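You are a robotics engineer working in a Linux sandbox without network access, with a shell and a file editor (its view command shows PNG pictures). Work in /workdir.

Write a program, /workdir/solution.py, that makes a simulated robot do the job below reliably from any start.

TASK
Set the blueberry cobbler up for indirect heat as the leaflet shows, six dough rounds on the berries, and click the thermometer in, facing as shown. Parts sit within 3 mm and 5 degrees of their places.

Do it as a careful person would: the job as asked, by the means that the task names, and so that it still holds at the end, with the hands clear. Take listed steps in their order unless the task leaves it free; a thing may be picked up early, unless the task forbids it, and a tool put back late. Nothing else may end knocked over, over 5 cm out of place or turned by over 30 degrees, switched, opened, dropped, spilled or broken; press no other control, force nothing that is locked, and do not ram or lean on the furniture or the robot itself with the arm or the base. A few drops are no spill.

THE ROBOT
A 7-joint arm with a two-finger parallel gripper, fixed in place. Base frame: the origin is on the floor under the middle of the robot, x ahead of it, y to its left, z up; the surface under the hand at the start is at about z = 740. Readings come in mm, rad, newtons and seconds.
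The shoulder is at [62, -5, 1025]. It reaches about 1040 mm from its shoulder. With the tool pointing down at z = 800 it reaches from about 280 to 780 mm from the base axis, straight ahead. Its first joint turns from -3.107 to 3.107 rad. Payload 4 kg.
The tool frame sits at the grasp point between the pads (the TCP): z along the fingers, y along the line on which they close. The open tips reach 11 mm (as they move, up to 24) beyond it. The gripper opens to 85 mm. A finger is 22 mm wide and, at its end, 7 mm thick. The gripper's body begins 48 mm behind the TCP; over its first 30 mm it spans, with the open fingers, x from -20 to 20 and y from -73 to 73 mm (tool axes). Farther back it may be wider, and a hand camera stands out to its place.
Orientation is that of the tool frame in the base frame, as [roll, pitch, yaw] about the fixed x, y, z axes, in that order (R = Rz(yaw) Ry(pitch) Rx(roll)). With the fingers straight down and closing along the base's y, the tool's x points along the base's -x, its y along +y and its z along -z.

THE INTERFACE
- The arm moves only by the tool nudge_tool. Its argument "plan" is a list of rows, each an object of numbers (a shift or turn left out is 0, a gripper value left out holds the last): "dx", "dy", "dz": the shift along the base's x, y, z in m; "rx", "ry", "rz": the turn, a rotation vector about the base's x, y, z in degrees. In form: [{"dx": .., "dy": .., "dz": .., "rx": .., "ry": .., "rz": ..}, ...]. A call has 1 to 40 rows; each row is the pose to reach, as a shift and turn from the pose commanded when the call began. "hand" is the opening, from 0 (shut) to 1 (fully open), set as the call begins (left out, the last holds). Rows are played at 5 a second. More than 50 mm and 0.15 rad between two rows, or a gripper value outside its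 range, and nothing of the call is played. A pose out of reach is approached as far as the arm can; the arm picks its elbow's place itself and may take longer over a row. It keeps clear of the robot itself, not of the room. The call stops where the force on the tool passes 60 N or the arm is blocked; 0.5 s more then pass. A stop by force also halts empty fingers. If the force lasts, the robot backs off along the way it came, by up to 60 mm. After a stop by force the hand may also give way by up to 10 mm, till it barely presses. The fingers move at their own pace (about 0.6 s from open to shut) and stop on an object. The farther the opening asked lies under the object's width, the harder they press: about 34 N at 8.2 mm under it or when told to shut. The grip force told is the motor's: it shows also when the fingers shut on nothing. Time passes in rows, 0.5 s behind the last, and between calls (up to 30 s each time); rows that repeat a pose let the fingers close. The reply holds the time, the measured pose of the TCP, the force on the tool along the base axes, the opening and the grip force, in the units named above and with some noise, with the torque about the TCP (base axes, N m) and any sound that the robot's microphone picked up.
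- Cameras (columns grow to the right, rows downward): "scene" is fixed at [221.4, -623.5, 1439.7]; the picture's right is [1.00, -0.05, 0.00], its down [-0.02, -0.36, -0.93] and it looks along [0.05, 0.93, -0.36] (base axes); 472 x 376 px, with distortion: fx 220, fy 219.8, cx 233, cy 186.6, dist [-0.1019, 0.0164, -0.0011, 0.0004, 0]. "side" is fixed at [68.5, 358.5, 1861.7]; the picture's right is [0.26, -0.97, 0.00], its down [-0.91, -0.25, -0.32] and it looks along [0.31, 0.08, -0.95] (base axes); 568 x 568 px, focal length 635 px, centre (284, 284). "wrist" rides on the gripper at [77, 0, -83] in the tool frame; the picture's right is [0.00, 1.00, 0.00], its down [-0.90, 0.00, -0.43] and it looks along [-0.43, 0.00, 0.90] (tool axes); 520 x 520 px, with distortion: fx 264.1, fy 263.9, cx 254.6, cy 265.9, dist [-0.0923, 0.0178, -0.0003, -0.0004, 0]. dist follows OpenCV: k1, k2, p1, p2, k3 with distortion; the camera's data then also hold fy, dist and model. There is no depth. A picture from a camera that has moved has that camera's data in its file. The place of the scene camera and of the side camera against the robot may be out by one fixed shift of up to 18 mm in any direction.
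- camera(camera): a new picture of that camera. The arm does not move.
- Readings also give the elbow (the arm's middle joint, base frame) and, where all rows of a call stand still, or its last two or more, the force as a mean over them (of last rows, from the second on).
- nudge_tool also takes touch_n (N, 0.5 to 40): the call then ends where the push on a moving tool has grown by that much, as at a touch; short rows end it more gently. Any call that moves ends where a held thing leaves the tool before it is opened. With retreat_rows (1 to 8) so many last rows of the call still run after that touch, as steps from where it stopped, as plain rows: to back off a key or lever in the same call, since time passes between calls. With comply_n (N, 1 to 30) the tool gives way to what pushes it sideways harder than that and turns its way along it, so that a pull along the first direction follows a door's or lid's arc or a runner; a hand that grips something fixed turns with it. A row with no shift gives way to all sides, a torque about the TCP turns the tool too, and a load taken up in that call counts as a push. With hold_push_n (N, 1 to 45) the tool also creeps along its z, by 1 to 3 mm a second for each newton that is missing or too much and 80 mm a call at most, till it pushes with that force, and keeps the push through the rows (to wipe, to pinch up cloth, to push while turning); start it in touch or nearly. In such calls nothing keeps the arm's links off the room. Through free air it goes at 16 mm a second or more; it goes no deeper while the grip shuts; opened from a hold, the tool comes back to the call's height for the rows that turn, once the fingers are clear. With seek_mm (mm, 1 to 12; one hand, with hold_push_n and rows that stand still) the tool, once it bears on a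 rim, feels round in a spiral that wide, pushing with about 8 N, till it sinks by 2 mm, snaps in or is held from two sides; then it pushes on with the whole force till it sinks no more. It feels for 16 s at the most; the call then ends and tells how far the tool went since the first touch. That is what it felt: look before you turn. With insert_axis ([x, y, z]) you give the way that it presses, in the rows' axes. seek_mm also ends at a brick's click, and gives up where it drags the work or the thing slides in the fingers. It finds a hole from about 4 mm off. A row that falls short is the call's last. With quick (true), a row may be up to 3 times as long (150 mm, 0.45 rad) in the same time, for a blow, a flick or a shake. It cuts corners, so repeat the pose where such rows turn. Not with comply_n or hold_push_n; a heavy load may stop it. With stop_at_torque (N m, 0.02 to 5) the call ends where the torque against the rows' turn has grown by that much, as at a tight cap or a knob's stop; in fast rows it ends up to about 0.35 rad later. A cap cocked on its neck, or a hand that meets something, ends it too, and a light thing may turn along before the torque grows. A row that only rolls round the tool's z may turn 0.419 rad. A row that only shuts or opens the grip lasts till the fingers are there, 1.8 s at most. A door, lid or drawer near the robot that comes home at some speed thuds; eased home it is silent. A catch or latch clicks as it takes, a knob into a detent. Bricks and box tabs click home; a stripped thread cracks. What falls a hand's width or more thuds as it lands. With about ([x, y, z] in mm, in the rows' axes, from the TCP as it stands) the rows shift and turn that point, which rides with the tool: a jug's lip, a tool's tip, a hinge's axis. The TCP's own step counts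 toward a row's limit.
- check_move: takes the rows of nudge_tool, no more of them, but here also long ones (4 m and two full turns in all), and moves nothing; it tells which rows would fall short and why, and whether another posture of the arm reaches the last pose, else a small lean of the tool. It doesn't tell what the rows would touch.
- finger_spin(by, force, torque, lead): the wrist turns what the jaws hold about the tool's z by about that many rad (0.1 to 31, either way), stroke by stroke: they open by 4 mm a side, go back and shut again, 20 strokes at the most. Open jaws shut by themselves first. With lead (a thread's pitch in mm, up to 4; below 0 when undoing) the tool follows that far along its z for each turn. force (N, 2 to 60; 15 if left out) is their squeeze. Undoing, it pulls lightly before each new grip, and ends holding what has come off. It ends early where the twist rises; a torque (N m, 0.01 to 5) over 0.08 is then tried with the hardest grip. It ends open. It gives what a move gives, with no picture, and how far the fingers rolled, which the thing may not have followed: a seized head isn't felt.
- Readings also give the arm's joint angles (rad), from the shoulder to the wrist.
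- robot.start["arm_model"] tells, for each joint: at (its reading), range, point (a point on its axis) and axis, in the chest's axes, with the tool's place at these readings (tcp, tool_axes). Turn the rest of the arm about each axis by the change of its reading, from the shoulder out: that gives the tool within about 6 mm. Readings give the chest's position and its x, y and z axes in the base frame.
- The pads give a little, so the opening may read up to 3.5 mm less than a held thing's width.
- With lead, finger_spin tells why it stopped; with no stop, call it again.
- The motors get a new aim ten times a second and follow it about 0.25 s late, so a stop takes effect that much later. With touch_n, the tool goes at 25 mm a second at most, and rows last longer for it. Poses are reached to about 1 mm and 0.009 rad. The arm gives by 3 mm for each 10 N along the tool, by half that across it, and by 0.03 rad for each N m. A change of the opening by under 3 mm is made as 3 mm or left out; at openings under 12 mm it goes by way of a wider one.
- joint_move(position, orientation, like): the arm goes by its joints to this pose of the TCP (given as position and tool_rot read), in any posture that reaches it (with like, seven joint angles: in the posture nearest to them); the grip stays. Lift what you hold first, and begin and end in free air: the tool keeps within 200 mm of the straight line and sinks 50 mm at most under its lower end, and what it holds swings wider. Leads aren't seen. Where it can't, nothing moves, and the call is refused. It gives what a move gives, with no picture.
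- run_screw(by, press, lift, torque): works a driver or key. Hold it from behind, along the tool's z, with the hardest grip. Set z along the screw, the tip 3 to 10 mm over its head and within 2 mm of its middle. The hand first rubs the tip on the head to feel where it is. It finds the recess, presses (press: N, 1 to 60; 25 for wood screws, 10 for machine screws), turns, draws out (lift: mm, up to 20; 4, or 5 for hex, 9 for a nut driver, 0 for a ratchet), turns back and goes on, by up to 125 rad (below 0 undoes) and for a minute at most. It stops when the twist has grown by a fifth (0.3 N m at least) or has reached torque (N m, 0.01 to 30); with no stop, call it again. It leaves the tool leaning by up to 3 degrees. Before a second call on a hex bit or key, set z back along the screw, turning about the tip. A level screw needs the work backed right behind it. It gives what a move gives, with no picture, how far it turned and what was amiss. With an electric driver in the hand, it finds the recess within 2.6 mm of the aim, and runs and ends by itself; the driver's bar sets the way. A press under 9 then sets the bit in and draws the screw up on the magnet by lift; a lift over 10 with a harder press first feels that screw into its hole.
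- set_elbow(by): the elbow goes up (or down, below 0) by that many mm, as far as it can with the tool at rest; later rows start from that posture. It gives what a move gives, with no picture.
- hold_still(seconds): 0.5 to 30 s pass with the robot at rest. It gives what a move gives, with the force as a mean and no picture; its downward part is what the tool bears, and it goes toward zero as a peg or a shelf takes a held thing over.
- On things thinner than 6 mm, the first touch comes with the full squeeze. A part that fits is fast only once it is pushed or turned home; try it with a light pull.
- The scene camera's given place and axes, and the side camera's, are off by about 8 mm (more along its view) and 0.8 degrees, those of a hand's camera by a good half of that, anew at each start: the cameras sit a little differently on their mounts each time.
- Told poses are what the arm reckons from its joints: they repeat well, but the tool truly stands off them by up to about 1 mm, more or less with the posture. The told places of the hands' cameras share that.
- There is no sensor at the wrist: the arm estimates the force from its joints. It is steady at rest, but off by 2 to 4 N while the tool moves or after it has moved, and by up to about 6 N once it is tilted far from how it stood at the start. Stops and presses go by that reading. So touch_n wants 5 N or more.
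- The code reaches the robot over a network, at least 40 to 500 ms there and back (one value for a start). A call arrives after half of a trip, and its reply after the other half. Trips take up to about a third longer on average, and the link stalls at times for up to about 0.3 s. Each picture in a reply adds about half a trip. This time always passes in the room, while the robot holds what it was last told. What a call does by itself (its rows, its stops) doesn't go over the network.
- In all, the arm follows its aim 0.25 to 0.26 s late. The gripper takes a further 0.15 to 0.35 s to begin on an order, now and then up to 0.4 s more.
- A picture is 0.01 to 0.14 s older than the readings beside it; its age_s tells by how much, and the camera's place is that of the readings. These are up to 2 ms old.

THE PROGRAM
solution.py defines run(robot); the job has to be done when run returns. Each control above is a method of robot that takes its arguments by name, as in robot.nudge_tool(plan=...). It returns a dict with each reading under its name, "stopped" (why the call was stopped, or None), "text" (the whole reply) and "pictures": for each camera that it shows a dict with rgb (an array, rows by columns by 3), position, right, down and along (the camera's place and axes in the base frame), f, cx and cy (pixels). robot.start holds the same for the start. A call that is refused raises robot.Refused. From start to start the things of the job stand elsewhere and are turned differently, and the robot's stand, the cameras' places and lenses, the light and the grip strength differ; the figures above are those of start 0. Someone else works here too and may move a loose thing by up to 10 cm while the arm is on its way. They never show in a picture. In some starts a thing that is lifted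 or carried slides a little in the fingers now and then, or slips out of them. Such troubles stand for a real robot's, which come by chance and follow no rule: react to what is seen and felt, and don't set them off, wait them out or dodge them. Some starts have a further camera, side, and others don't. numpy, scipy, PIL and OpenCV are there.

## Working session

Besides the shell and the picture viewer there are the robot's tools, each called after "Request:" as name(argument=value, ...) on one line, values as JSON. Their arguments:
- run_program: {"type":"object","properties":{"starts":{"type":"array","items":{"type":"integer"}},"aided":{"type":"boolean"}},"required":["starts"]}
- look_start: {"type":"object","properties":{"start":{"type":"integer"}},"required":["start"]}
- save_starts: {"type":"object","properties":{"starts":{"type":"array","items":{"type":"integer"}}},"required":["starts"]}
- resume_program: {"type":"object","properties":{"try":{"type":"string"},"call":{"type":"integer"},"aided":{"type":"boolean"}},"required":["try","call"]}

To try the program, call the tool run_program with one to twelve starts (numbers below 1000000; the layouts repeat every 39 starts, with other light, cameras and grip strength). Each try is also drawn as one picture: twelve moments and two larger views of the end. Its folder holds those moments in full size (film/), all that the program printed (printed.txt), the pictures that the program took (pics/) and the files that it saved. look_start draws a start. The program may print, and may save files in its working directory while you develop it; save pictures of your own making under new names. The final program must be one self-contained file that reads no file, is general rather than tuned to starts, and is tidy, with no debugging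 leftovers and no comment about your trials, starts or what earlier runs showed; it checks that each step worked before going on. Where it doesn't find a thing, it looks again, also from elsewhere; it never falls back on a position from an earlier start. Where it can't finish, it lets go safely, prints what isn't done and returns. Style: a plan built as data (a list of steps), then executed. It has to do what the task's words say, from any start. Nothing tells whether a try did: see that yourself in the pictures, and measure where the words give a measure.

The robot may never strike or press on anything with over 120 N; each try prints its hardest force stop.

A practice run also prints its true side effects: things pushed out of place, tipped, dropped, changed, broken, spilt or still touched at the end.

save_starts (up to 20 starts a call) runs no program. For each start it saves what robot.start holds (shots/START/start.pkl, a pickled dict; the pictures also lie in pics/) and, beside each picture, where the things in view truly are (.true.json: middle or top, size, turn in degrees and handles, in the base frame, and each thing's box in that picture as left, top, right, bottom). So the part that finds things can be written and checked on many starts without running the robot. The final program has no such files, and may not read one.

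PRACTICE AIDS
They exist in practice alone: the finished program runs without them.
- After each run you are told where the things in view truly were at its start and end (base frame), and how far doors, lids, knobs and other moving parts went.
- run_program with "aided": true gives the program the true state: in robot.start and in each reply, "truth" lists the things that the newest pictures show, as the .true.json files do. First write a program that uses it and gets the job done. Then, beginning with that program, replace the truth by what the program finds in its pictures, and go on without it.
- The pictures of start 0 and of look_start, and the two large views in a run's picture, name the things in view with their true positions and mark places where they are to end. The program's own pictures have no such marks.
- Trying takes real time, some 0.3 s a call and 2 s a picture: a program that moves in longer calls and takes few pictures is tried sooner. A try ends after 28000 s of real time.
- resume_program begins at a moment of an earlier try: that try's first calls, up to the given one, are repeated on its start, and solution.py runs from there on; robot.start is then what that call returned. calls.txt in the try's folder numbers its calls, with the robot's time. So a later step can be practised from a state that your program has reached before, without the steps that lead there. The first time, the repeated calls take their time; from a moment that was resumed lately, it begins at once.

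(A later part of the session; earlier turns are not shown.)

```bash
cd /workdir; cat runs/060_start61/printed.txt | tail -40; echo ------; grep -n "there\|seek\|found\|aim\|AIM" runs/060_start61/log.txt | tail -60
```

```text
front middle dough round: ugh round isn't where it was
front middle dough round: ugh round isn't where it was
front middle dough round: ugh round isn't where it was
front middle dough round: ugh round isn't where it was
front middle dough round: ugh round isn't where it was
front middle dough round: ugh round isn't where it was
front middle dough round: ugh round isn't where it was
Not done: the front middle dough round; the front left dough round; the front right dough round; the back middle dough round; the back left dough round; the back right dough round; a look over the six rounds.
------
19:  #9 found dough round [256.1 454.5 757.8] tilt 0.0 err [ 0.1 -0.5 -0.2] yaw 0.0 truetilt 0
20:    seek dough round (0.71 0.68 0.66)
21:  #9 found dough round [459.1 245.4 749.8] tilt 0.0 err [ 0.1  0.4 -0.2] yaw 0.0 truetilt 0
22:    seek dough round (0.68 0.66 0.37)
23:  #9 found dough round [252.9 810.5 747.2] tilt 21.0 err [-1.1  0.5 -2.8] yaw 0.0 truetilt 0
24:    seek dough round (0.66 0.38 0.37)
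25:    seek dough round (0.66 0.38 0.37)
26:  #9 found dough round [245.1 359.6 757.8] tilt 0.0 err [ 0.1 -0.4 -0.2] yaw 0.0 truetilt 0
27:    seek block (0.99 0.93 0.88)
28:  #9 found block [275.  685.1 739.8] tilt 0.0 
29:    seek board (0.65 0.47 0.41)
30:  #9 found board [294.4 454.6 739.8] tilt 0.0 err [ 1.4 -0.4 -0.2] yaw -0.2 truetilt 0
33:    seek heat shield (0.91 0.91 0.66 0.58 0.52 0.44)
37:  #11 there heat shield 82 0.90 (0.92 0.66)
39:  #12 there heat shield 52 0.85 (0.96 1.25)
48:    seek trivet (0.99 0.99 0.99 0.99 0.81 0.71)
52:  #17 there trivet 93 0.89 (0.35 0.11)
54:  #18 there trivet 65 0.78 (0.90 0.19)
65:    seek dish (0.98 0.98 0.50 0.46 0.35 0.33)
69:  #24 there dish 105 0.84 (0.62 1.71)
71:  #25 there dish 78 0.76 (0.94 1.28)
81:    seek dish (0.79 0.79 0.47 0.44)
85:  #31 there dish 104 0.80 (1.66 0.97)
87:  #32 there dish 79 0.76 (1.31 0.84)
96:    seek dish (0.77 0.76 0.45 0.41)
100:  #38 there dish 105 0.81 (1.14 0.88)
102:  #39 there dish 78 0.81 (2.07 0.25)
111:    seek dough round (0.77 0.77 0.77 0.77 0.32 0.24)
115:  #46 there dough round 74 0.58 (4.44 0.46)
117:  #47 there dough round 36 0.63 (0.93 0.05)
123:    seek dough round (0.81 0.70 0.67 0.67 0.66 0.30)
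124:    seek dough round (0.81 0.67 0.67 0.66 0.63 0.63)
125:    seek dough round (0.65 0.64 0.63 0.61 0.34 0.29)
126:    seek dough round (0.63 0.63 0.61 0.46 0.45 0.44)
130:  #52 there dough round 72 0.30 (2.77 0.11)
134:  #53 there dough round 36 0.12 (0.79 0.35)
136:    seek dough round (0.65 0.64 0.61 0.59 0.35 0.29)
137:    seek dough round (0.67 0.65 0.61 0.40 0.39 0.39)
141:  #56 there dough round 73 0.37 (1.19 1.40)
145:  #57 there dough round 38 0.11 (0.88 0.66)
147:    seek dough round (0.64 0.63 0.63 0.62 0.32 0.27)
148:    seek dough round (0.65 0.64 0.62 0.45 0.44 0.43)
152:  #60 there dough round 74 0.26 (1.09 1.12)
154:  #61 there dough round 38 0.13 (3.11 0.22)
156:    seek dough round (0.64 0.63 0.63 0.59 0.35 0.31)
157:    seek dough round (0.64 0.62 0.48 0.47 0.42 0.41)
161:  #64 there dough round 72 0.35 (3.15 0.79)
165:  #65 there dough round 36 0.13 (2.70 0.12)
167:    seek dough round (0.65 0.65 0.63 0.63 0.35 0.29)
168:    seek dough round (0.64 0.64 0.61 0.43 0.43 0.41)
172:  #68 there dough round 72 0.42 (0.33 1.16)
176:  #69 there dough round 38 0.14 (1.51 0.85)
178:    seek dough round (0.66 0.64 0.64 0.55 0.32 0.27)
179:    seek dough round (0.64 0.63 0.47 0.43 0.42 0.41)
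183:  #72 there dough round 73 0.44 (1.44 2.78)
187:  #73 there dough round 38 0.24 (1.98 1.65)
189:    seek dough round (0.61 0.60 0.60 0.54 0.44 0.32)
190:    seek dough round (0.61 0.59 0.52 0.45 0.39 0.38)
194:  #76 there dough round 71 0.42 (2.20 1.25)
198:  #77 there dough round 38 0.09 (0.37 0.58)
```

```bash
cd /workdir; sed -n 108,160p runs/060_start61/log.txt; cat src/p7_job.py
```

```text
  grate 0.90 (0.34 0.03)
  #43 beneath trivet 0.92 [0.  0.3] miss 1.65 err [ 0.3 -1.3  0. ] yaw 0.1 truetilt 0 before err [ 0.  -1.2  0. ] yaw 0.2 truetilt 0
== the front middle dough round t 267.50
    seek dough round (0.77 0.77 0.77 0.77 0.32 0.24)
  #45 top dough round [254.2 809.3 749.8] tilt 0.0 err [ 0.2 -0.7 -0.2] yaw 0.0 truetilt 0
  way 20.00
  grip dough round lean 24 (0.24 0.24)
  #46 there dough round 74 0.58 (4.44 0.46)
  #46 near dough round [254.  809.1 749.8] tilt 0.0 err [ 0.  -0.9 -0.2] yaw 0.0 truetilt 0
  #47 there dough round 36 0.63 (0.93 0.05)
  shut 40.30 1.50 (0.30 1.10 0.60) [0.  0.1 0.3]
  way 20.00
  DROP dough round 17 [-117.9  -84.4  124.6]
  lost 45.90 0.20
!! the front middle dough round the dough round isn't in the fingers
    seek dough round (0.81 0.70 0.67 0.67 0.66 0.30)
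    seek dough round (0.81 0.67 0.67 0.66 0.63 0.63)
    seek dough round (0.65 0.64 0.63 0.61 0.34 0.29)
    seek dough round (0.63 0.63 0.61 0.46 0.45 0.44)
  #51 top dough round [375.7 535.2 761.2] tilt 18.7 err [-0.3  0.2  1.2] yaw 0.0 truetilt 140
  way 20.00
  grip dough round lean 12 (0.12 0.56)
  #52 there dough round 72 0.30 (2.77 0.11)
  #52 near dough round [375.9 535.2 760.5] tilt 20.6 err [-0.1  0.2  0.5] yaw 0.0 truetilt 140
  way 20.00
  grip dough round lean 12 (0.12 0.55)
  #53 there dough round 36 0.12 (0.79 0.35)
!! front middle dough round: ugh round isn't where it was
    seek dough round (0.65 0.64 0.61 0.59 0.35 0.29)
    seek dough round (0.67 0.65 0.61 0.40 0.39 0.39)
  #55 top dough round [375.7 534.6 761.1] tilt 15.1 err [-0.3 -0.4  1.1] yaw 0.0 truetilt 140
  way 20.00
  grip dough round lean 0 (0.00 0.21)
  #56 there dough round 73 0.37 (1.19 1.40)
  #56 near dough round [375.9 534.6 757.8] tilt 0.0 err [-0.1 -0.4 -2.2] yaw 0.0 truetilt 140
  way 20.00
  grip dough round lean 0 (0.00 0.34)
  #57 there dough round 38 0.11 (0.88 0.66)
!! front middle dough round: ugh round isn't where it was
    seek dough round (0.64 0.63 0.63 0.62 0.32 0.27)
    seek dough round (0.65 0.64 0.62 0.45 0.44 0.43)
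  #59 top dough round [375.6 534.8 761.8] tilt 2.2 err [-0.4 -0.2  1.8] yaw 0.0 truetilt 140
  way 20.00
  grip dough round lean 0 (0.00 0.24)
  #60 there dough round 74 0.26 (1.09 1.12)
  #60 near dough round [375.7 534.9 762.1] tilt 4.1 err [-0.3 -0.1  2.1] yaw 0.0 truetilt 140
  #61 there dough round 38 0.13 (3.11 0.22)
!! front middle dough round: ugh round isn't where it was
    seek dough round (0.64 0.63 0.63 0.59 0.35 0.31)
    seek dough round (0.64 0.62 0.48 0.47 0.42 0.41)
  #63 top dough round [375.5 534.6 762. ] tilt 17.6 err [-0.5 -0.4  2. ] yaw 0.0 truetilt 140
  way 20.00
  grip dough round lean 12 (0.12 0.48)


# ---------------------------------------------------------------------------------------------------- handling

class NoGrip(Trouble):
    pass


# In the tool's frame, `taken` is the held thing's pose as the fingers shut, `offset` its pose after lasting slips, and
# `sag` how it hangs from there till it is set down. `origin` is where it lay.
Hold = namedtuple("Hold", "thing grip taken offset sag origin")
STACK = vec(-13.7, 0, 0)
BEARERS = {TRIVET.name: SHIELD_PART, DISH.name: TRIVET_PART, ROUND.name: DISH_PART}
# What shows of the part beneath, the spot on it to look at, and the slant to look with.
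SHOWS_BENEATH = {TRIVET.name: (SHIELD_RIM, (0, 0, 20), 0), DISH.name: (TRIVET_FRONT, (0, -72, 25), 20)}
STANDING_HEIGHT = 45.
LIFT = 40.
ROOMY = 13.
FELT = .6  # The least grip force that tells a round from empty fingers.
TOLERANCE, DOUBT = 3., .6  # How far off its place a part may be, and by how much that may be mismeasured.
# How far off its place a part may be left, at one go after another. The trivet may yet be dragged as the dish lands,
# and both of them carry the places of other parts.
LIMITS = TOLERANCE - vec(.9, .7, .5, .3)
STRICTER = {TRIVET.name: .5, DISH.name: .3}
DISH_RECOIL = 1.  # How far the dish springs back towards the hand as the fingers open.


def cheapest(candidates, cost):
    """The three cheapest candidates that are possible at all, each after its cost."""
    priced = sorted(((cost(candidate), candidate) for candidate in candidates), key=itemgetter(0))
    return [pair for pair in priced[:3] if pair[0] < np.inf]


def tipped(thing, poses, angles):
    """A small thing tipped about its y from these flat poses, with its lowest edge still on the table."""
    length, _, height = thing.part.solids[0].half
    return [shift(z=length * abs(sine(angle)) + height * (abs(sine(angle + 90)) - 1)) @ pose @ turn("y", angle)
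            for pose in poses for angle in angles]


def ways(start, goal, hold):
    """Ways for the tool to bring a held thing over the goal: first those that keep it level, low ones first."""
    tool = inverse(hold.offset)
    spin = heading((goal @ tool)[:3, 1]) - heading((start @ tool)[:3, 1])
    righted = turn("z", -spin) @ goal
    righted[:3, 3] = place(start)
    if gap(start, righted)[1] < 30:
        start = righted
    height = max(start[2, 3], goal[2, 3])
    inward = unit((SHOULDER - (place(start) + place(goal)) / 2) * (1, 1, 0))
    timings = (0, 1), (.4, 1), (0, .6), (.3, .7)
    for extra, bow, total, (begin, end) in product((0, 20, 45, 80), (0, 60, -50, 130), both_ways(spin), timings):
        way = []
        for share in np.linspace(0, 1, 25):
            turned = np.clip((share - begin) / (end - begin), 0, 1)
            pose = turn("z", total * turned) @ blend(start, righted, turned)
            pose[:3, 3] = place(start) + share * (place(goal) - place(start) + 4 * (1 - share) * bow * inward)
            pose[2, 3] = height + extra
            way.append(pose @ tool)
        yield way
    for extra in (20, 60, 110, 170, 230):
        ends = [joints_for(raised(pose @ tool, height + extra - pose[2, 3])) for pose in (start, goal)]
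        way = [tool_at(joints) for joints in np.linspace(*ends, 25)]
        log("  by joints", extra, max(tilt(pose @ hold.offset) for pose in way))  #dev
        if hold.thing.small or max(tilt(pose @ hold.offset) for pose in way) < 15:
            yield way


class Job(Bench):
    def __init__(self, robot):
        super().__init__(robot)
        self.hold = None
        self.standing = None
        self.dial_up = False

    def choose(self, thing, grips, goals, limit=np.inf):
        """The easiest and roomiest grip and goal between which the thing can be carried; a goal that is tipped up
        counts against itself. The thing's pose is turned to suit the grip."""
        solids, options = self.solids(thing), []
        starts = [thing.pose @ spin for spin in thing.spins()]
        for grip in grips:
            taking = cheapest(starts, lambda start: risk(start @ grip.tool, grip.enter, solids)
                              + gap(start @ grip.tool, self.arm.pose)[1] / 1500)
            leaving = taking and cheapest(goals, lambda goal: risk(goal @ grip.tool, grip.leave, solids)
                                          + tilt(goal) / 90)
            for (first, start), (last, goal) in product(taking, leaving):
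                wrist = abs(joints_for(start @ grip.tool) - joints_for(goal @ grip.tool))[4:].sum()
                options.append((grip.cost + first + last + wrist / 30, grip, start, goal))
        for cost, grip, start, goal in sorted(options, key=itemgetter(0))[:25]:
            taken = inverse(grip.tool)
            hold = Hold(thing, grip, taken, taken, np.eye(4), start)
            lifted, hovering = shift(z=LIFT + thing.droop) @ start, shift(z=20 + thing.droop) @ goal
            if cost < limit and self.way_to(hovering, hold, lifted @ grip.tool, 7.):
                thing.pose = start
                log("  grip", thing.name, "lean", round(tilt(grip.tool @ turn("x", 180))), (grip.cost, cost - grip.cost))  #dev
                return grip, goal
        raise NoGrip(f"there is no way to take the {thing.name}")

    def go_down(self, thing, tool):
        self.arm.follow([tool], 40, touch_n=8)
        if gap(self.arm.pose, tool)[0] > 3:
            self.arm.go(backed(self.arm.pose, 50))
            raise Trouble(f"the fingers met something on the way to the {thing.name}")

    def close_on(self, thing, grip):
        """From just above a thing, goes down round it and shuts the fingers."""
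        tool = thing.pose @ grip.tool
        self.go_down(thing, tool)
        self.arm.set_opening(grip.shut)
        x, _, z = place(inverse(self.arm.pose) @ tool)
        taken = shift(x, 0, z) @ inverse(grip.tool)
        self.hold = Hold(thing, grip, taken, taken, np.eye(4), thing.pose)
        log("  shut", self.arm.opening, self.arm.reply["gripper_force"], self.arm.reply["wrist_force"], place(self.arm.pose) - place(tool))  #dev
        self.feel_hold()

    def hover(self, thing, grip):
        if abs(self.arm.opening - grip.enter) > 2:
            self.arm.set_opening(grip.enter)
        self.travel(backed(thing.pose @ grip.tool, 50))

    def check_there(self, thing, leeway):
        """Makes sure that a thing hasn't been moved while the hand was on its way, and returns the shot."""
        shot = self.arm.shoot()
        near = fit(thing.part.shape, [shot], thing.pose, vec(10, 10, 3, 3, 3, 5))
        log("  #%d there" % DEV["n"], thing.name, round(self.arm.pose[2, 3] - thing.pose[2, 3]), near.support, gap(near.pose, thing.pose))  #dev
        least = .25 if thing.part is ROUND_PART else .53
        if near.support < least or gap(near.pose, thing.pose)[0] > leeway:
            self.arm.go(backed(self.arm.pose, 30))
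            raise Trouble(f"the {thing.name} isn't where it was")
        return shot

    def take(self, thing, shots, grips, goals, limit=np.inf):
        """Lifts a thing, just seen in the shots, in a grip that suits one of the goals, and returns that goal."""
        dev_truth("top", thing)  #dev
        grip, goal = self.choose(thing, grips, goals, limit)
        self.hover(thing, grip)
        shot = self.check_there(thing, 8 if thing.small else 4.5)
        before = thing.pose
        if thing.small:
            closer = self.sight(thing, [shot, *shots], before).pose
            thing.pose = closer @ UPSIDE_DOWN if thing.part is ROUND_PART and closer[:3, 2] @ before[:3, 2] < 0 else closer
        dev_truth("near", thing)  #dev
        if gap(before, thing.pose)[1] > 5 or risk(thing.pose @ grip.tool, grip.enter, self.solids(thing)) == np.inf:
            grip, goal = self.choose(thing, grips, goals, limit)
            self.hover(thing, grip)
        if not thing.steep():
            self.go_down(thing, backed(thing.pose @ grip.tool, 14 if thing.small else 22))
            self.check_there(thing, 9)
        self.close_on(thing, grip)
        self.arm.follow([shift(z=LIFT + thing.droop) @ self.arm.pose], 60)
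        self.see_hold()
        return goal

    def feel_hold(self):
        thing, grip, _, offset, sag, _ = self.hold
        thing.pose = self.arm.pose @ sag @ offset
        if not grip.reads[0] < self.arm.opening < grip.reads[1]:
            self.give_up_hold()

    def give_up_hold(self):
        thing = self.hold.thing
        thing.fallen = True
        log("  lost", self.arm.opening, self.arm.reply["gripper_force"])  #dev
        self.release()
        raise Trouble(f"the {thing.name} isn't in the fingers")

    def see_round(self, pose):
        """Fits the held round from this pose on. Its grip is too light always to be felt. It shows poorly against the
        table, so once just lifted it counts as held unless it shows better where it lay."""
        shots, origin, least = [self.arm.shoot()], self.hold.origin, .36
        if gap(pose, shift(z=LIFT) @ origin)[0] < 10:
            least = max(.15, fit(ROUND, shots, origin, vec(10, 10, 1, 3, 3, .001), 12.).support - .2)
        support = fit(ROUND, shots, pose, vec(5, 1, 3, 5, 10, .001), 12.).support
        log("  #%d round" % DEV["n"], support, self.arm.opening, self.arm.reply["gripper_force"], true_of(self.hold.thing, pose))  #dev
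        if support < least and self.arm.reply["gripper_force"] < FELT:
            self.give_up_hold()
        return fit(ROUND, shots, pose, vec(5, 1, .01, .01, .01, .001), 12.)

    def see_hold(self):
        """Checks that the thing is still held, and measures how it has sagged, slid and pitched in the fingers."""
        self.feel_hold()
        thing, taken, offset = self.hold.thing, self.hold.taken, self.hold.offset
        if thing.part is ROUND_PART:
            if self.arm.reply["gripper_force"] < FELT:
                self.see_round(thing.pose)
            return None
        shape, guesses, freedom, notice = thing.part.slipping
        shot, most = self.arm.shoot(), thing.part.sure - .25
        pinch = taken if thing.small else shift(z=fingertip(self.arm.opening) - 8)
        pivot, rest = self.arm.pose @ pinch, inverse(pinch) @ taken
        for guess in [np.eye(4), inverse(pinch) @ offset @ inverse(rest), *guesses]:
            seen = fit(shape, [shot], pivot @ guess @ rest, freedom, 5. if thing.small else 8., pivot=pivot)
            slip = inverse(pivot) @ seen.pose @ inverse(rest)
            step = np.r_[place(slip), rotation_between(np.eye(4), slip)]
            moved = (abs(step) > notice).any()
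            worth = seen.support - .12 * moved - .002 * abs(step).sum()
            if worth > most:
                most = worth
                lasting = step * (notice < NEVER if moved else vec(0 if thing.small else .5, 0, 0, 0, 0, 0))
                slid, hanging = (pinch @ twist(np.r_[lasting[:3], turns[3:]]) @ rest for turns in (lasting, step))
                self.hold = self.hold._replace(offset=slid, sag=hanging @ inverse(slid))
                thing.pose = seen.pose
                dev_seen = seen.support, moved, step[:3], step[3:]  #dev
        dev_hold(self, taken, locals().get("dev_seen"))  #dev
        return shot

    def way_to(self, goal, hold, tool, least=0.):
        """The first way from this pose of the tool that the arm can follow with room to spare, or else the roomiest.
        It climbs as late as it can."""
        solids, body = self.solids(hold.thing), surface(hold.thing.part.solids, 20)
        body[body[:, 2] < 1, 2] -= hold.thing.droop
        points = np.vstack([apply(hold.offset, body), apply(hold.sag @ hold.offset, body),
                            hand_points(max(hold.grip.shut, hold.grip.reads[0]))])

        def room_along(way):
            slack = max(min(0, ease(way[0]), ease(way[-1])) - .03, -.25)
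            if any(ease(pose) < slack for pose in way) or abs(np.diff(list(map(joints_for, way)), axis=0)).max() > 1:
                return -np.inf
            return clearances(swept(way, points), solids, 20.).min()

        best, most = None, least
        for way in ways(tool @ hold.offset, goal, hold):
            room = room_along(way)
            if room > most:
                best, most = way, room
            if room > ROOMY:
                break
        log("  way", most)  #dev
        if most > ROOMY:
            climb = (best[0] @ hold.offset)[2, 3] - (tool @ hold.offset)[2, 3]
< truncated lines 284-365 >
... key=lambda pose: risk(pose @ grip.tool, grip.enter, solids))

    def lay_aside(self, thing, shots):
        """Lays a thing that lies awkwardly flat on the table. A small one may be let go tipped up, to drop flat.
        A round that is upside down is stood on its edge, to be laid down the other way next."""
        grips, goals = thing.part.grips, [thing.home @ spin for spin in thing.spins()]
        if thing.part is THERMOMETER_PART:
            goals = tipped(thing, self.free_places(thing)[:14], (0, -12, -24))
        elif thing.part is ROUND_PART:
            grips = STEEP_GRIPS + EDGE_GRIPS + UNDERSIDE_GRIPS
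            goals = tipped(thing, self.free_places(thing)[:40], (0, 18, 36, 90, 100, 180))
        thing.fallen = True
        self.put(self.take(thing, shots, grips, goals))

    def let_go(self):
        """After trouble: puts back what is still held, or else sets it down where it is."""
        with suppress(*MISHAPS):
            if self.hold is not None:
                self.feel_hold()
                self.put(self.hold.origin)
        with suppress(Trouble):
            if self.hold is not None:
                self.arm.follow([shift(z=self.table + 5 - self.hold.thing.pose[2, 3]) @ self.arm.pose], 40, touch_n=8)
                self.release()

    # ------------------------------------------------------------------------------------------------ the stack

    def places_of(self, thing):
        """Where a thing belongs: going by the grate, and going by the part that bears it."""
        by_grate = self.grate.pose @ shift(*STACK + (*thing.spot, thing.part.levels[-1]))
        if thing.name not in BEARERS:
            return by_grate, by_grate
        bearer, = self.all_of(BEARERS[thing.name])
        by_bearer = level(bearer.turned_like(by_grate)) @ shift(*thing.spot)
        by_bearer[2, 3] = by_grate[2, 3]
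        return by_grate, blend(by_grate, by_bearer, .75 if bearer.part is TRIVET_PART else 1)

    def inspect(self):
        """Measures the grate and what is on top of it from straight above, and returns the things that are seen."""
        stacked = [thing for thing in self.things
                   if thing.spot is not None and gap(thing.pose, self.places_of(thing)[0])[0] < 30]
        covers = [(thing.pose, (92, 64, 50)) for thing in stacked if thing.part is DISH_PART]
        centre = apply(self.grate.pose, STACK + GRATE_TOP * UP)
        shot = self.view(centre, 300, wrap(yaw(self.front()) + 90 - bearing(centre)))
        frame = GRATE._replace(edges=GRATE.edges[:1]) if stacked else GRATE
        grate = fit(frame, [shot], self.grate.pose, FLAT, 5., covers)
        log("  grate", grate.support, gap(grate.pose, self.grate.pose))  #dev
        if grate.support < GRATE_PART.sure:
            grate = fit_grate(frame, [shot], place(self.grate.pose), 120, FLAT)
            if grate.support < GRATE_PART.sure + .2:
                raise Trouble("the grate doesn't show clearly")
        before, self.grate.pose = self.grate.pose, level(Thing(GRATE_PART, grate.pose).turned_like(self.grate.pose))
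        if gap(before, self.grate.pose)[0] > 2.5:
            for thing in stacked:
                thing.pose = self.grate.pose @ inverse(before) @ thing.pose
        seen, highest = [], max((thing.part.levels[-1] for thing in stacked), default=0)
        for thing in stacked:
            if thing.part.levels[-1] < highest and thing.part is not DISH_PART:
                continue
            guess = shift(z=self.table + thing.part.levels[-1] - thing.pose[2, 3]) @ level(thing.pose)
            sighting = fit(ROUND, [shot], guess, FLAT * NO_SPIN) if thing.small else self.sight(thing, [shot], guess)
            if sighting.support > thing.part.sure - .1:
                thing.pose = sighting.pose
                seen.append(thing)
            dev_inspect(self, thing, sighting)  #dev
        return seen

    def bearer_has_stayed(self, thing):
        """Measures the part beneath a large thing by what shows of it. It may have been dragged."""
        if thing.name not in SHOWS_BENEATH:
            return True
        bearer, = self.all_of(BEARERS[thing.name])
        shape, spot, slant = SHOWS_BENEATH[thing.name]
        pose = bearer.turned_like(self.front())
        target = apply(pose, spot)
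        shot = self.view(target, 260, wrap(yaw(pose) + 90 - bearing(target)), slant)
        guesses = [pose @ shift(x, y) for x in range(-12, 13, 4) for y in (-4, 0, 4)]
        moved, unmoved = (best_fit(shape, [shot], starts, FLAT, 3.) for starts in (guesses, [pose]))
        seen = moved if moved.support > unmoved.support + .04 else unmoved
        if seen.support > .68:
            bearer.pose = seen.pose
        log("  #%d beneath" % DEV["n"], bearer.name, seen.support, place(inverse(pose) @ seen.pose)[:2], "miss", self.miss(bearer), true_of(bearer, seen.pose), "before", true_of(bearer, pose))  #dev
        return self.miss(bearer) < 2.8

    def miss(self, thing):
        """How far a thing is off its places at worst. The dish may be 1 mm more off where the outer rounds lie."""
        misses = []
        for goal in self.places_of(thing):
            pose = thing.turned_like(goal)
            if abs(pose[2, 3] - goal[2, 3]) > 4 or gap(pose, goal)[1] > 4 and not thing.small:
                return np.inf
            misses.append(np.hypot(*(place(pose) - place(goal))[:2]))
            if thing.part is DISH_PART:
                misses += [np.hypot(*(apply(pose, spot) - apply(goal, spot))[:2]) - 1
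                           for spot in product((-56, 56), (-28, 28), [0])]
        return max(misses)

    def stack(self, part, spot=(0, 0)):
        """Puts a part in its place on the grate, and corrects it till it is seen to sit well."""
        thing = next((thing for thing in self.all_of(part) if thing.spot == spot), None)
        if thing is None:
            thing = max((thing for thing in self.all_of(part) if thing.spot is None), key=self.elbow_room)
            thing.spot = spot
        trim = np.zeros(3)
        for limit in LIMITS - STRICTER.get(thing.name, 0):
            shots = self.lying_flat(thing)
            goal = blend(*self.places_of(thing), .5)
            recoil = shift(y=DISH_RECOIL if part is DISH_PART else 0)
            goals = [shift(*trim) @ goal @ spin @ recoil for spin in thing.spins()]
            try:
                self.put(self.take(thing, shots, part.grips, goals))
            except NoGrip:
                if self.miss(thing) > TOLERANCE + DOUBT:
                    raise
                print(f"A {thing.name} stays about {self.miss(thing):.1f} mm off its place: no grip fits there.")
                return
            dev_drag(self, thing)  #dev
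            if thing not in self.inspect():
                continue
            if not self.bearer_has_stayed(thing):
                self.take_off(thing, self.locate(thing))
                continue
            miss = self.miss(thing)
            if limit < miss < 4:
                trim[:2] += (place(blend(*self.places_of(thing), .5)) - place(thing.pose))[:2] / 2
            if miss < limit and thing.fallen and part is ROUND_PART:
                self.locate(thing)
            if miss < limit and not thing.steep():
                return
        raise Trouble(f"the {thing.name} doesn't come to sit in its place")

    def take_off(self, thing, shots):
        """Lays a thing aside. A large one may have moved its bearer, which is then put right."""
        self.lay_aside(thing, shots)
        for bearer in [] if thing.small else self.all_of(BEARERS.get(thing.name)):
            if bearer not in self.inspect() or self.miss(bearer) > LIMITS[0]:
                self.stack(bearer.part)

    def lying_flat(self, thing):
        """Finds a thing, lays it flat if it leans too far, and returns the shots."""
        for _ in range(5):
            shots = self.locate(thing)
            if not thing.steep():
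                return shots
            self.take_off(thing, shots)
        raise Trouble(f"the {thing.name} doesn't come to lie flat")

    def elbow_room(self, thing):
        others = [solid for other in self.things if other is not thing and other.part is not BOARD_PART
                  for solid in other.solids()]
        return clearances(thing.top(), others, 100.).min()

    # ------------------------------------------------------------------------------------------------ the thermometer

    def clear_parts(self):
        """Takes the thermometer away where it leans on a part that is to be lifted."""
        thing, = self.all_of(THERMOMETER_PART)
        parts = [solid for other in self.things if other.part.grips and not other.small for solid in other.solids()]
        if tilt(thing.pose) > 15 and clearances(surface(thing.solids(), 8), parts).min() < 8:
            self.lay_aside(thing, self.locate(thing))

    def in_socket(self, angle):
        """The thermometer standing loosely in the socket, its top side facing this way from the grate's x."""
        return self.grate.pose @ shift(*SOCKET_PLACE + STANDING_HEIGHT * UP) @ turn("z", angle) @ UPRIGHT

    def turn_to_front(self, standing):
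        """The easiest way to turn the standing thermometer's dial to the front: how easy, the grip and the turn."""
        spin = yaw(self.grate.pose) + (-90 if self.dial_up else 90) - heading(standing[:3, 2])
        options = []
        for grip, total in product(FACE_GRIPS, both_ways(spin)):
            poses = [about(place(standing), turn("z", angle)) @ standing for angle in np.linspace(0, total, 19)]
            slack = min(.3, ease(backed(standing @ grip.tool, 50)), *(ease(pose @ grip.tool) for pose in poses))
            options.append((slack - grip.cost / 2 - abs(total) / 2000, grip, poses))
        return max(options, key=itemgetter(0))

    def standing_goals(self):
        return [pose for pose in map(self.in_socket, range(0, 360, 10)) if self.turn_to_front(pose)[0] > -.15]

    def stand_thermometer(self, thing):
        """Takes the lying thermometer by its rim and stands its peg in the socket, and returns how it stands."""
        goals, shots = self.standing_goals(), self.locate(thing)
        try:
            goal = self.take(thing, shots, STANDING_GRIPS, goals, 3.5)
        except NoGrip:
            self.lay_aside(thing, shots)
            goal = self.take(thing, self.locate(thing), STANDING_GRIPS, goals)
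        shot = self.carry(shift(z=24) @ goal)
        self.dial_up = shows_print(shot, thing.pose)
        if self.turn_to_front(goal)[0] < -.15:
            raise Trouble("the thermometer's other side is up")
        expected = self.grate.pose @ shift(*SOCKET_PLACE)
        socket = fit(SOCKET, [shot], expected, vec(2, 2, .01, .01, .01, .01))
        log("  socket", socket.support, place(socket.pose) - place(expected), self.dial_up)  #dev
        if socket.support > .5:
            goal = shift(*(place(socket.pose) - place(expected)) / 2) @ goal
        for aside in (0, 0), (0, 0), (0, 3), (0, -3), (3, 0), (-3, 0), (0, 6), (0, -6):
            aim = goal @ shift(0, *aside) @ inverse(self.hold.offset)
            self.line_up(shift(z=15) @ aim)
            self.arm.follow([aim], 12, touch_n=7)
            log("  touch", place(self.arm.pose) - place(aim), self.arm.reply["wrist_force"])  #dev
            if self.arm.pose[2, 3] < aim[2, 3] + 7.5:
                spiral = [turn("z", angle) @ shift(.5 + angle / 720, 0, 5 - angle / 90) for angle in range(0, 721, 60)]
                self.arm.follow([shift(*place(step)) @ aim for step in spiral] + [shift(z=-3) @ aim], 10)
                log("  worked in", place(self.arm.pose) - place(aim), self.arm.reply["wrist_force"])  #dev
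            self.see_hold()
            tip = apply(thing.pose, (55, 0, 0)) - apply(goal, (STANDING_HEIGHT, 0, 0))
            log("  tip", tip, tilt(thing.pose @ inverse(UPRIGHT)))  #dev
            if np.hypot(*tip[:2]) < 6 and tip[2] < -7 and tilt(thing.pose @ inverse(UPRIGHT)) < 12:
                self.release()
                return goal
            self.arm.go(shift(z=20) @ self.arm.pose, speed=60)
            self.see_hold()
        raise Trouble("the thermometer doesn't go into the socket")

    def press(self, depth, force):
        """Pushes straight down step by step till it clicks, by `depth` and with `force` at most. Each step makes up
        for how the arm gives way sideways. Where it goes hard, the thermometer is rocked in the socket."""
        start, mouth = self.arm.pose, apply(self.grate.pose, SOCKET_PLACE - 4 * UP)
        for count in range(30):
            clicked, sunk = self.arm.clicked, start[2, 3] - self.arm.pose[2, 3]
            lower = shift(z=-sunk - (1.5 if clicked else 2)) @ start
            hard = self.arm.reply["wrist_force"][2] > 22 and not clicked and count % 2
            rocking = [about(mouth, turn(turn("z", angle)[:3, 0], 2.5)) @ lower for angle in range(0, 361, 45) if hard]
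            self.arm.nudge([lower, *rocking, lower])
            log("  press", self.arm.pose[2, 3] - self.table, (place(self.arm.pose) - place(start))[:2], self.arm.reply["wrist_force"], bool(hard))  #dev
            if clicked or self.arm.reply["stopped"] or self.arm.reply["wrist_force"][2] > force or sunk > depth:
                return

    def poke(self, grip):
        """Presses on the standing thermometer with the shut fingers."""
        self.arm.set_opening(0)
        on_top = shift(z=16) @ self.standing @ grip.tool
        self.travel(shift(z=25) @ on_top)
        if not self.arm.follow([shift(z=-10) @ on_top], 20, touch_n=8):
            self.press(14, 52)
        self.arm.go(shift(z=60) @ self.arm.pose)

    def click_in(self):
        """Stands the thermometer in the socket, turns its dial to the front and presses it home."""
        thing, = self.all_of(THERMOMETER_PART)
        if self.standing is None:
            self.standing = self.stand_thermometer(thing)
            self.arm.clicked = False
        thing.pose = self.standing
        _, grip, poses = self.turn_to_front(self.standing)
        self.hover(thing, grip)
        try:
            self.close_on(thing, grip)
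        except Trouble:
            thing.pose = shift(*place(self.standing))
            self.locate(thing)
            self.standing = None
            raise
        self.arm.go(*[pose @ grip.tool for pose in poses])
        self.standing = poses[-1]
        self.press(11, 36)
        self.release()
        thing.pose = self.standing
        if not self.arm.clicked:
            self.poke(grip)
        if not self.arm.clicked:
            raise Trouble("the thermometer doesn't click in")

    def look_over(self):
        """Checks the filled dish, and puts right a dough round that has been pushed aside."""
        seen = self.inspect()
        for thing in self.all_of(ROUND_PART):
            if thing not in seen or self.miss(thing) > LIMITS[2]:
                self.stack(ROUND_PART, thing.spot)
```

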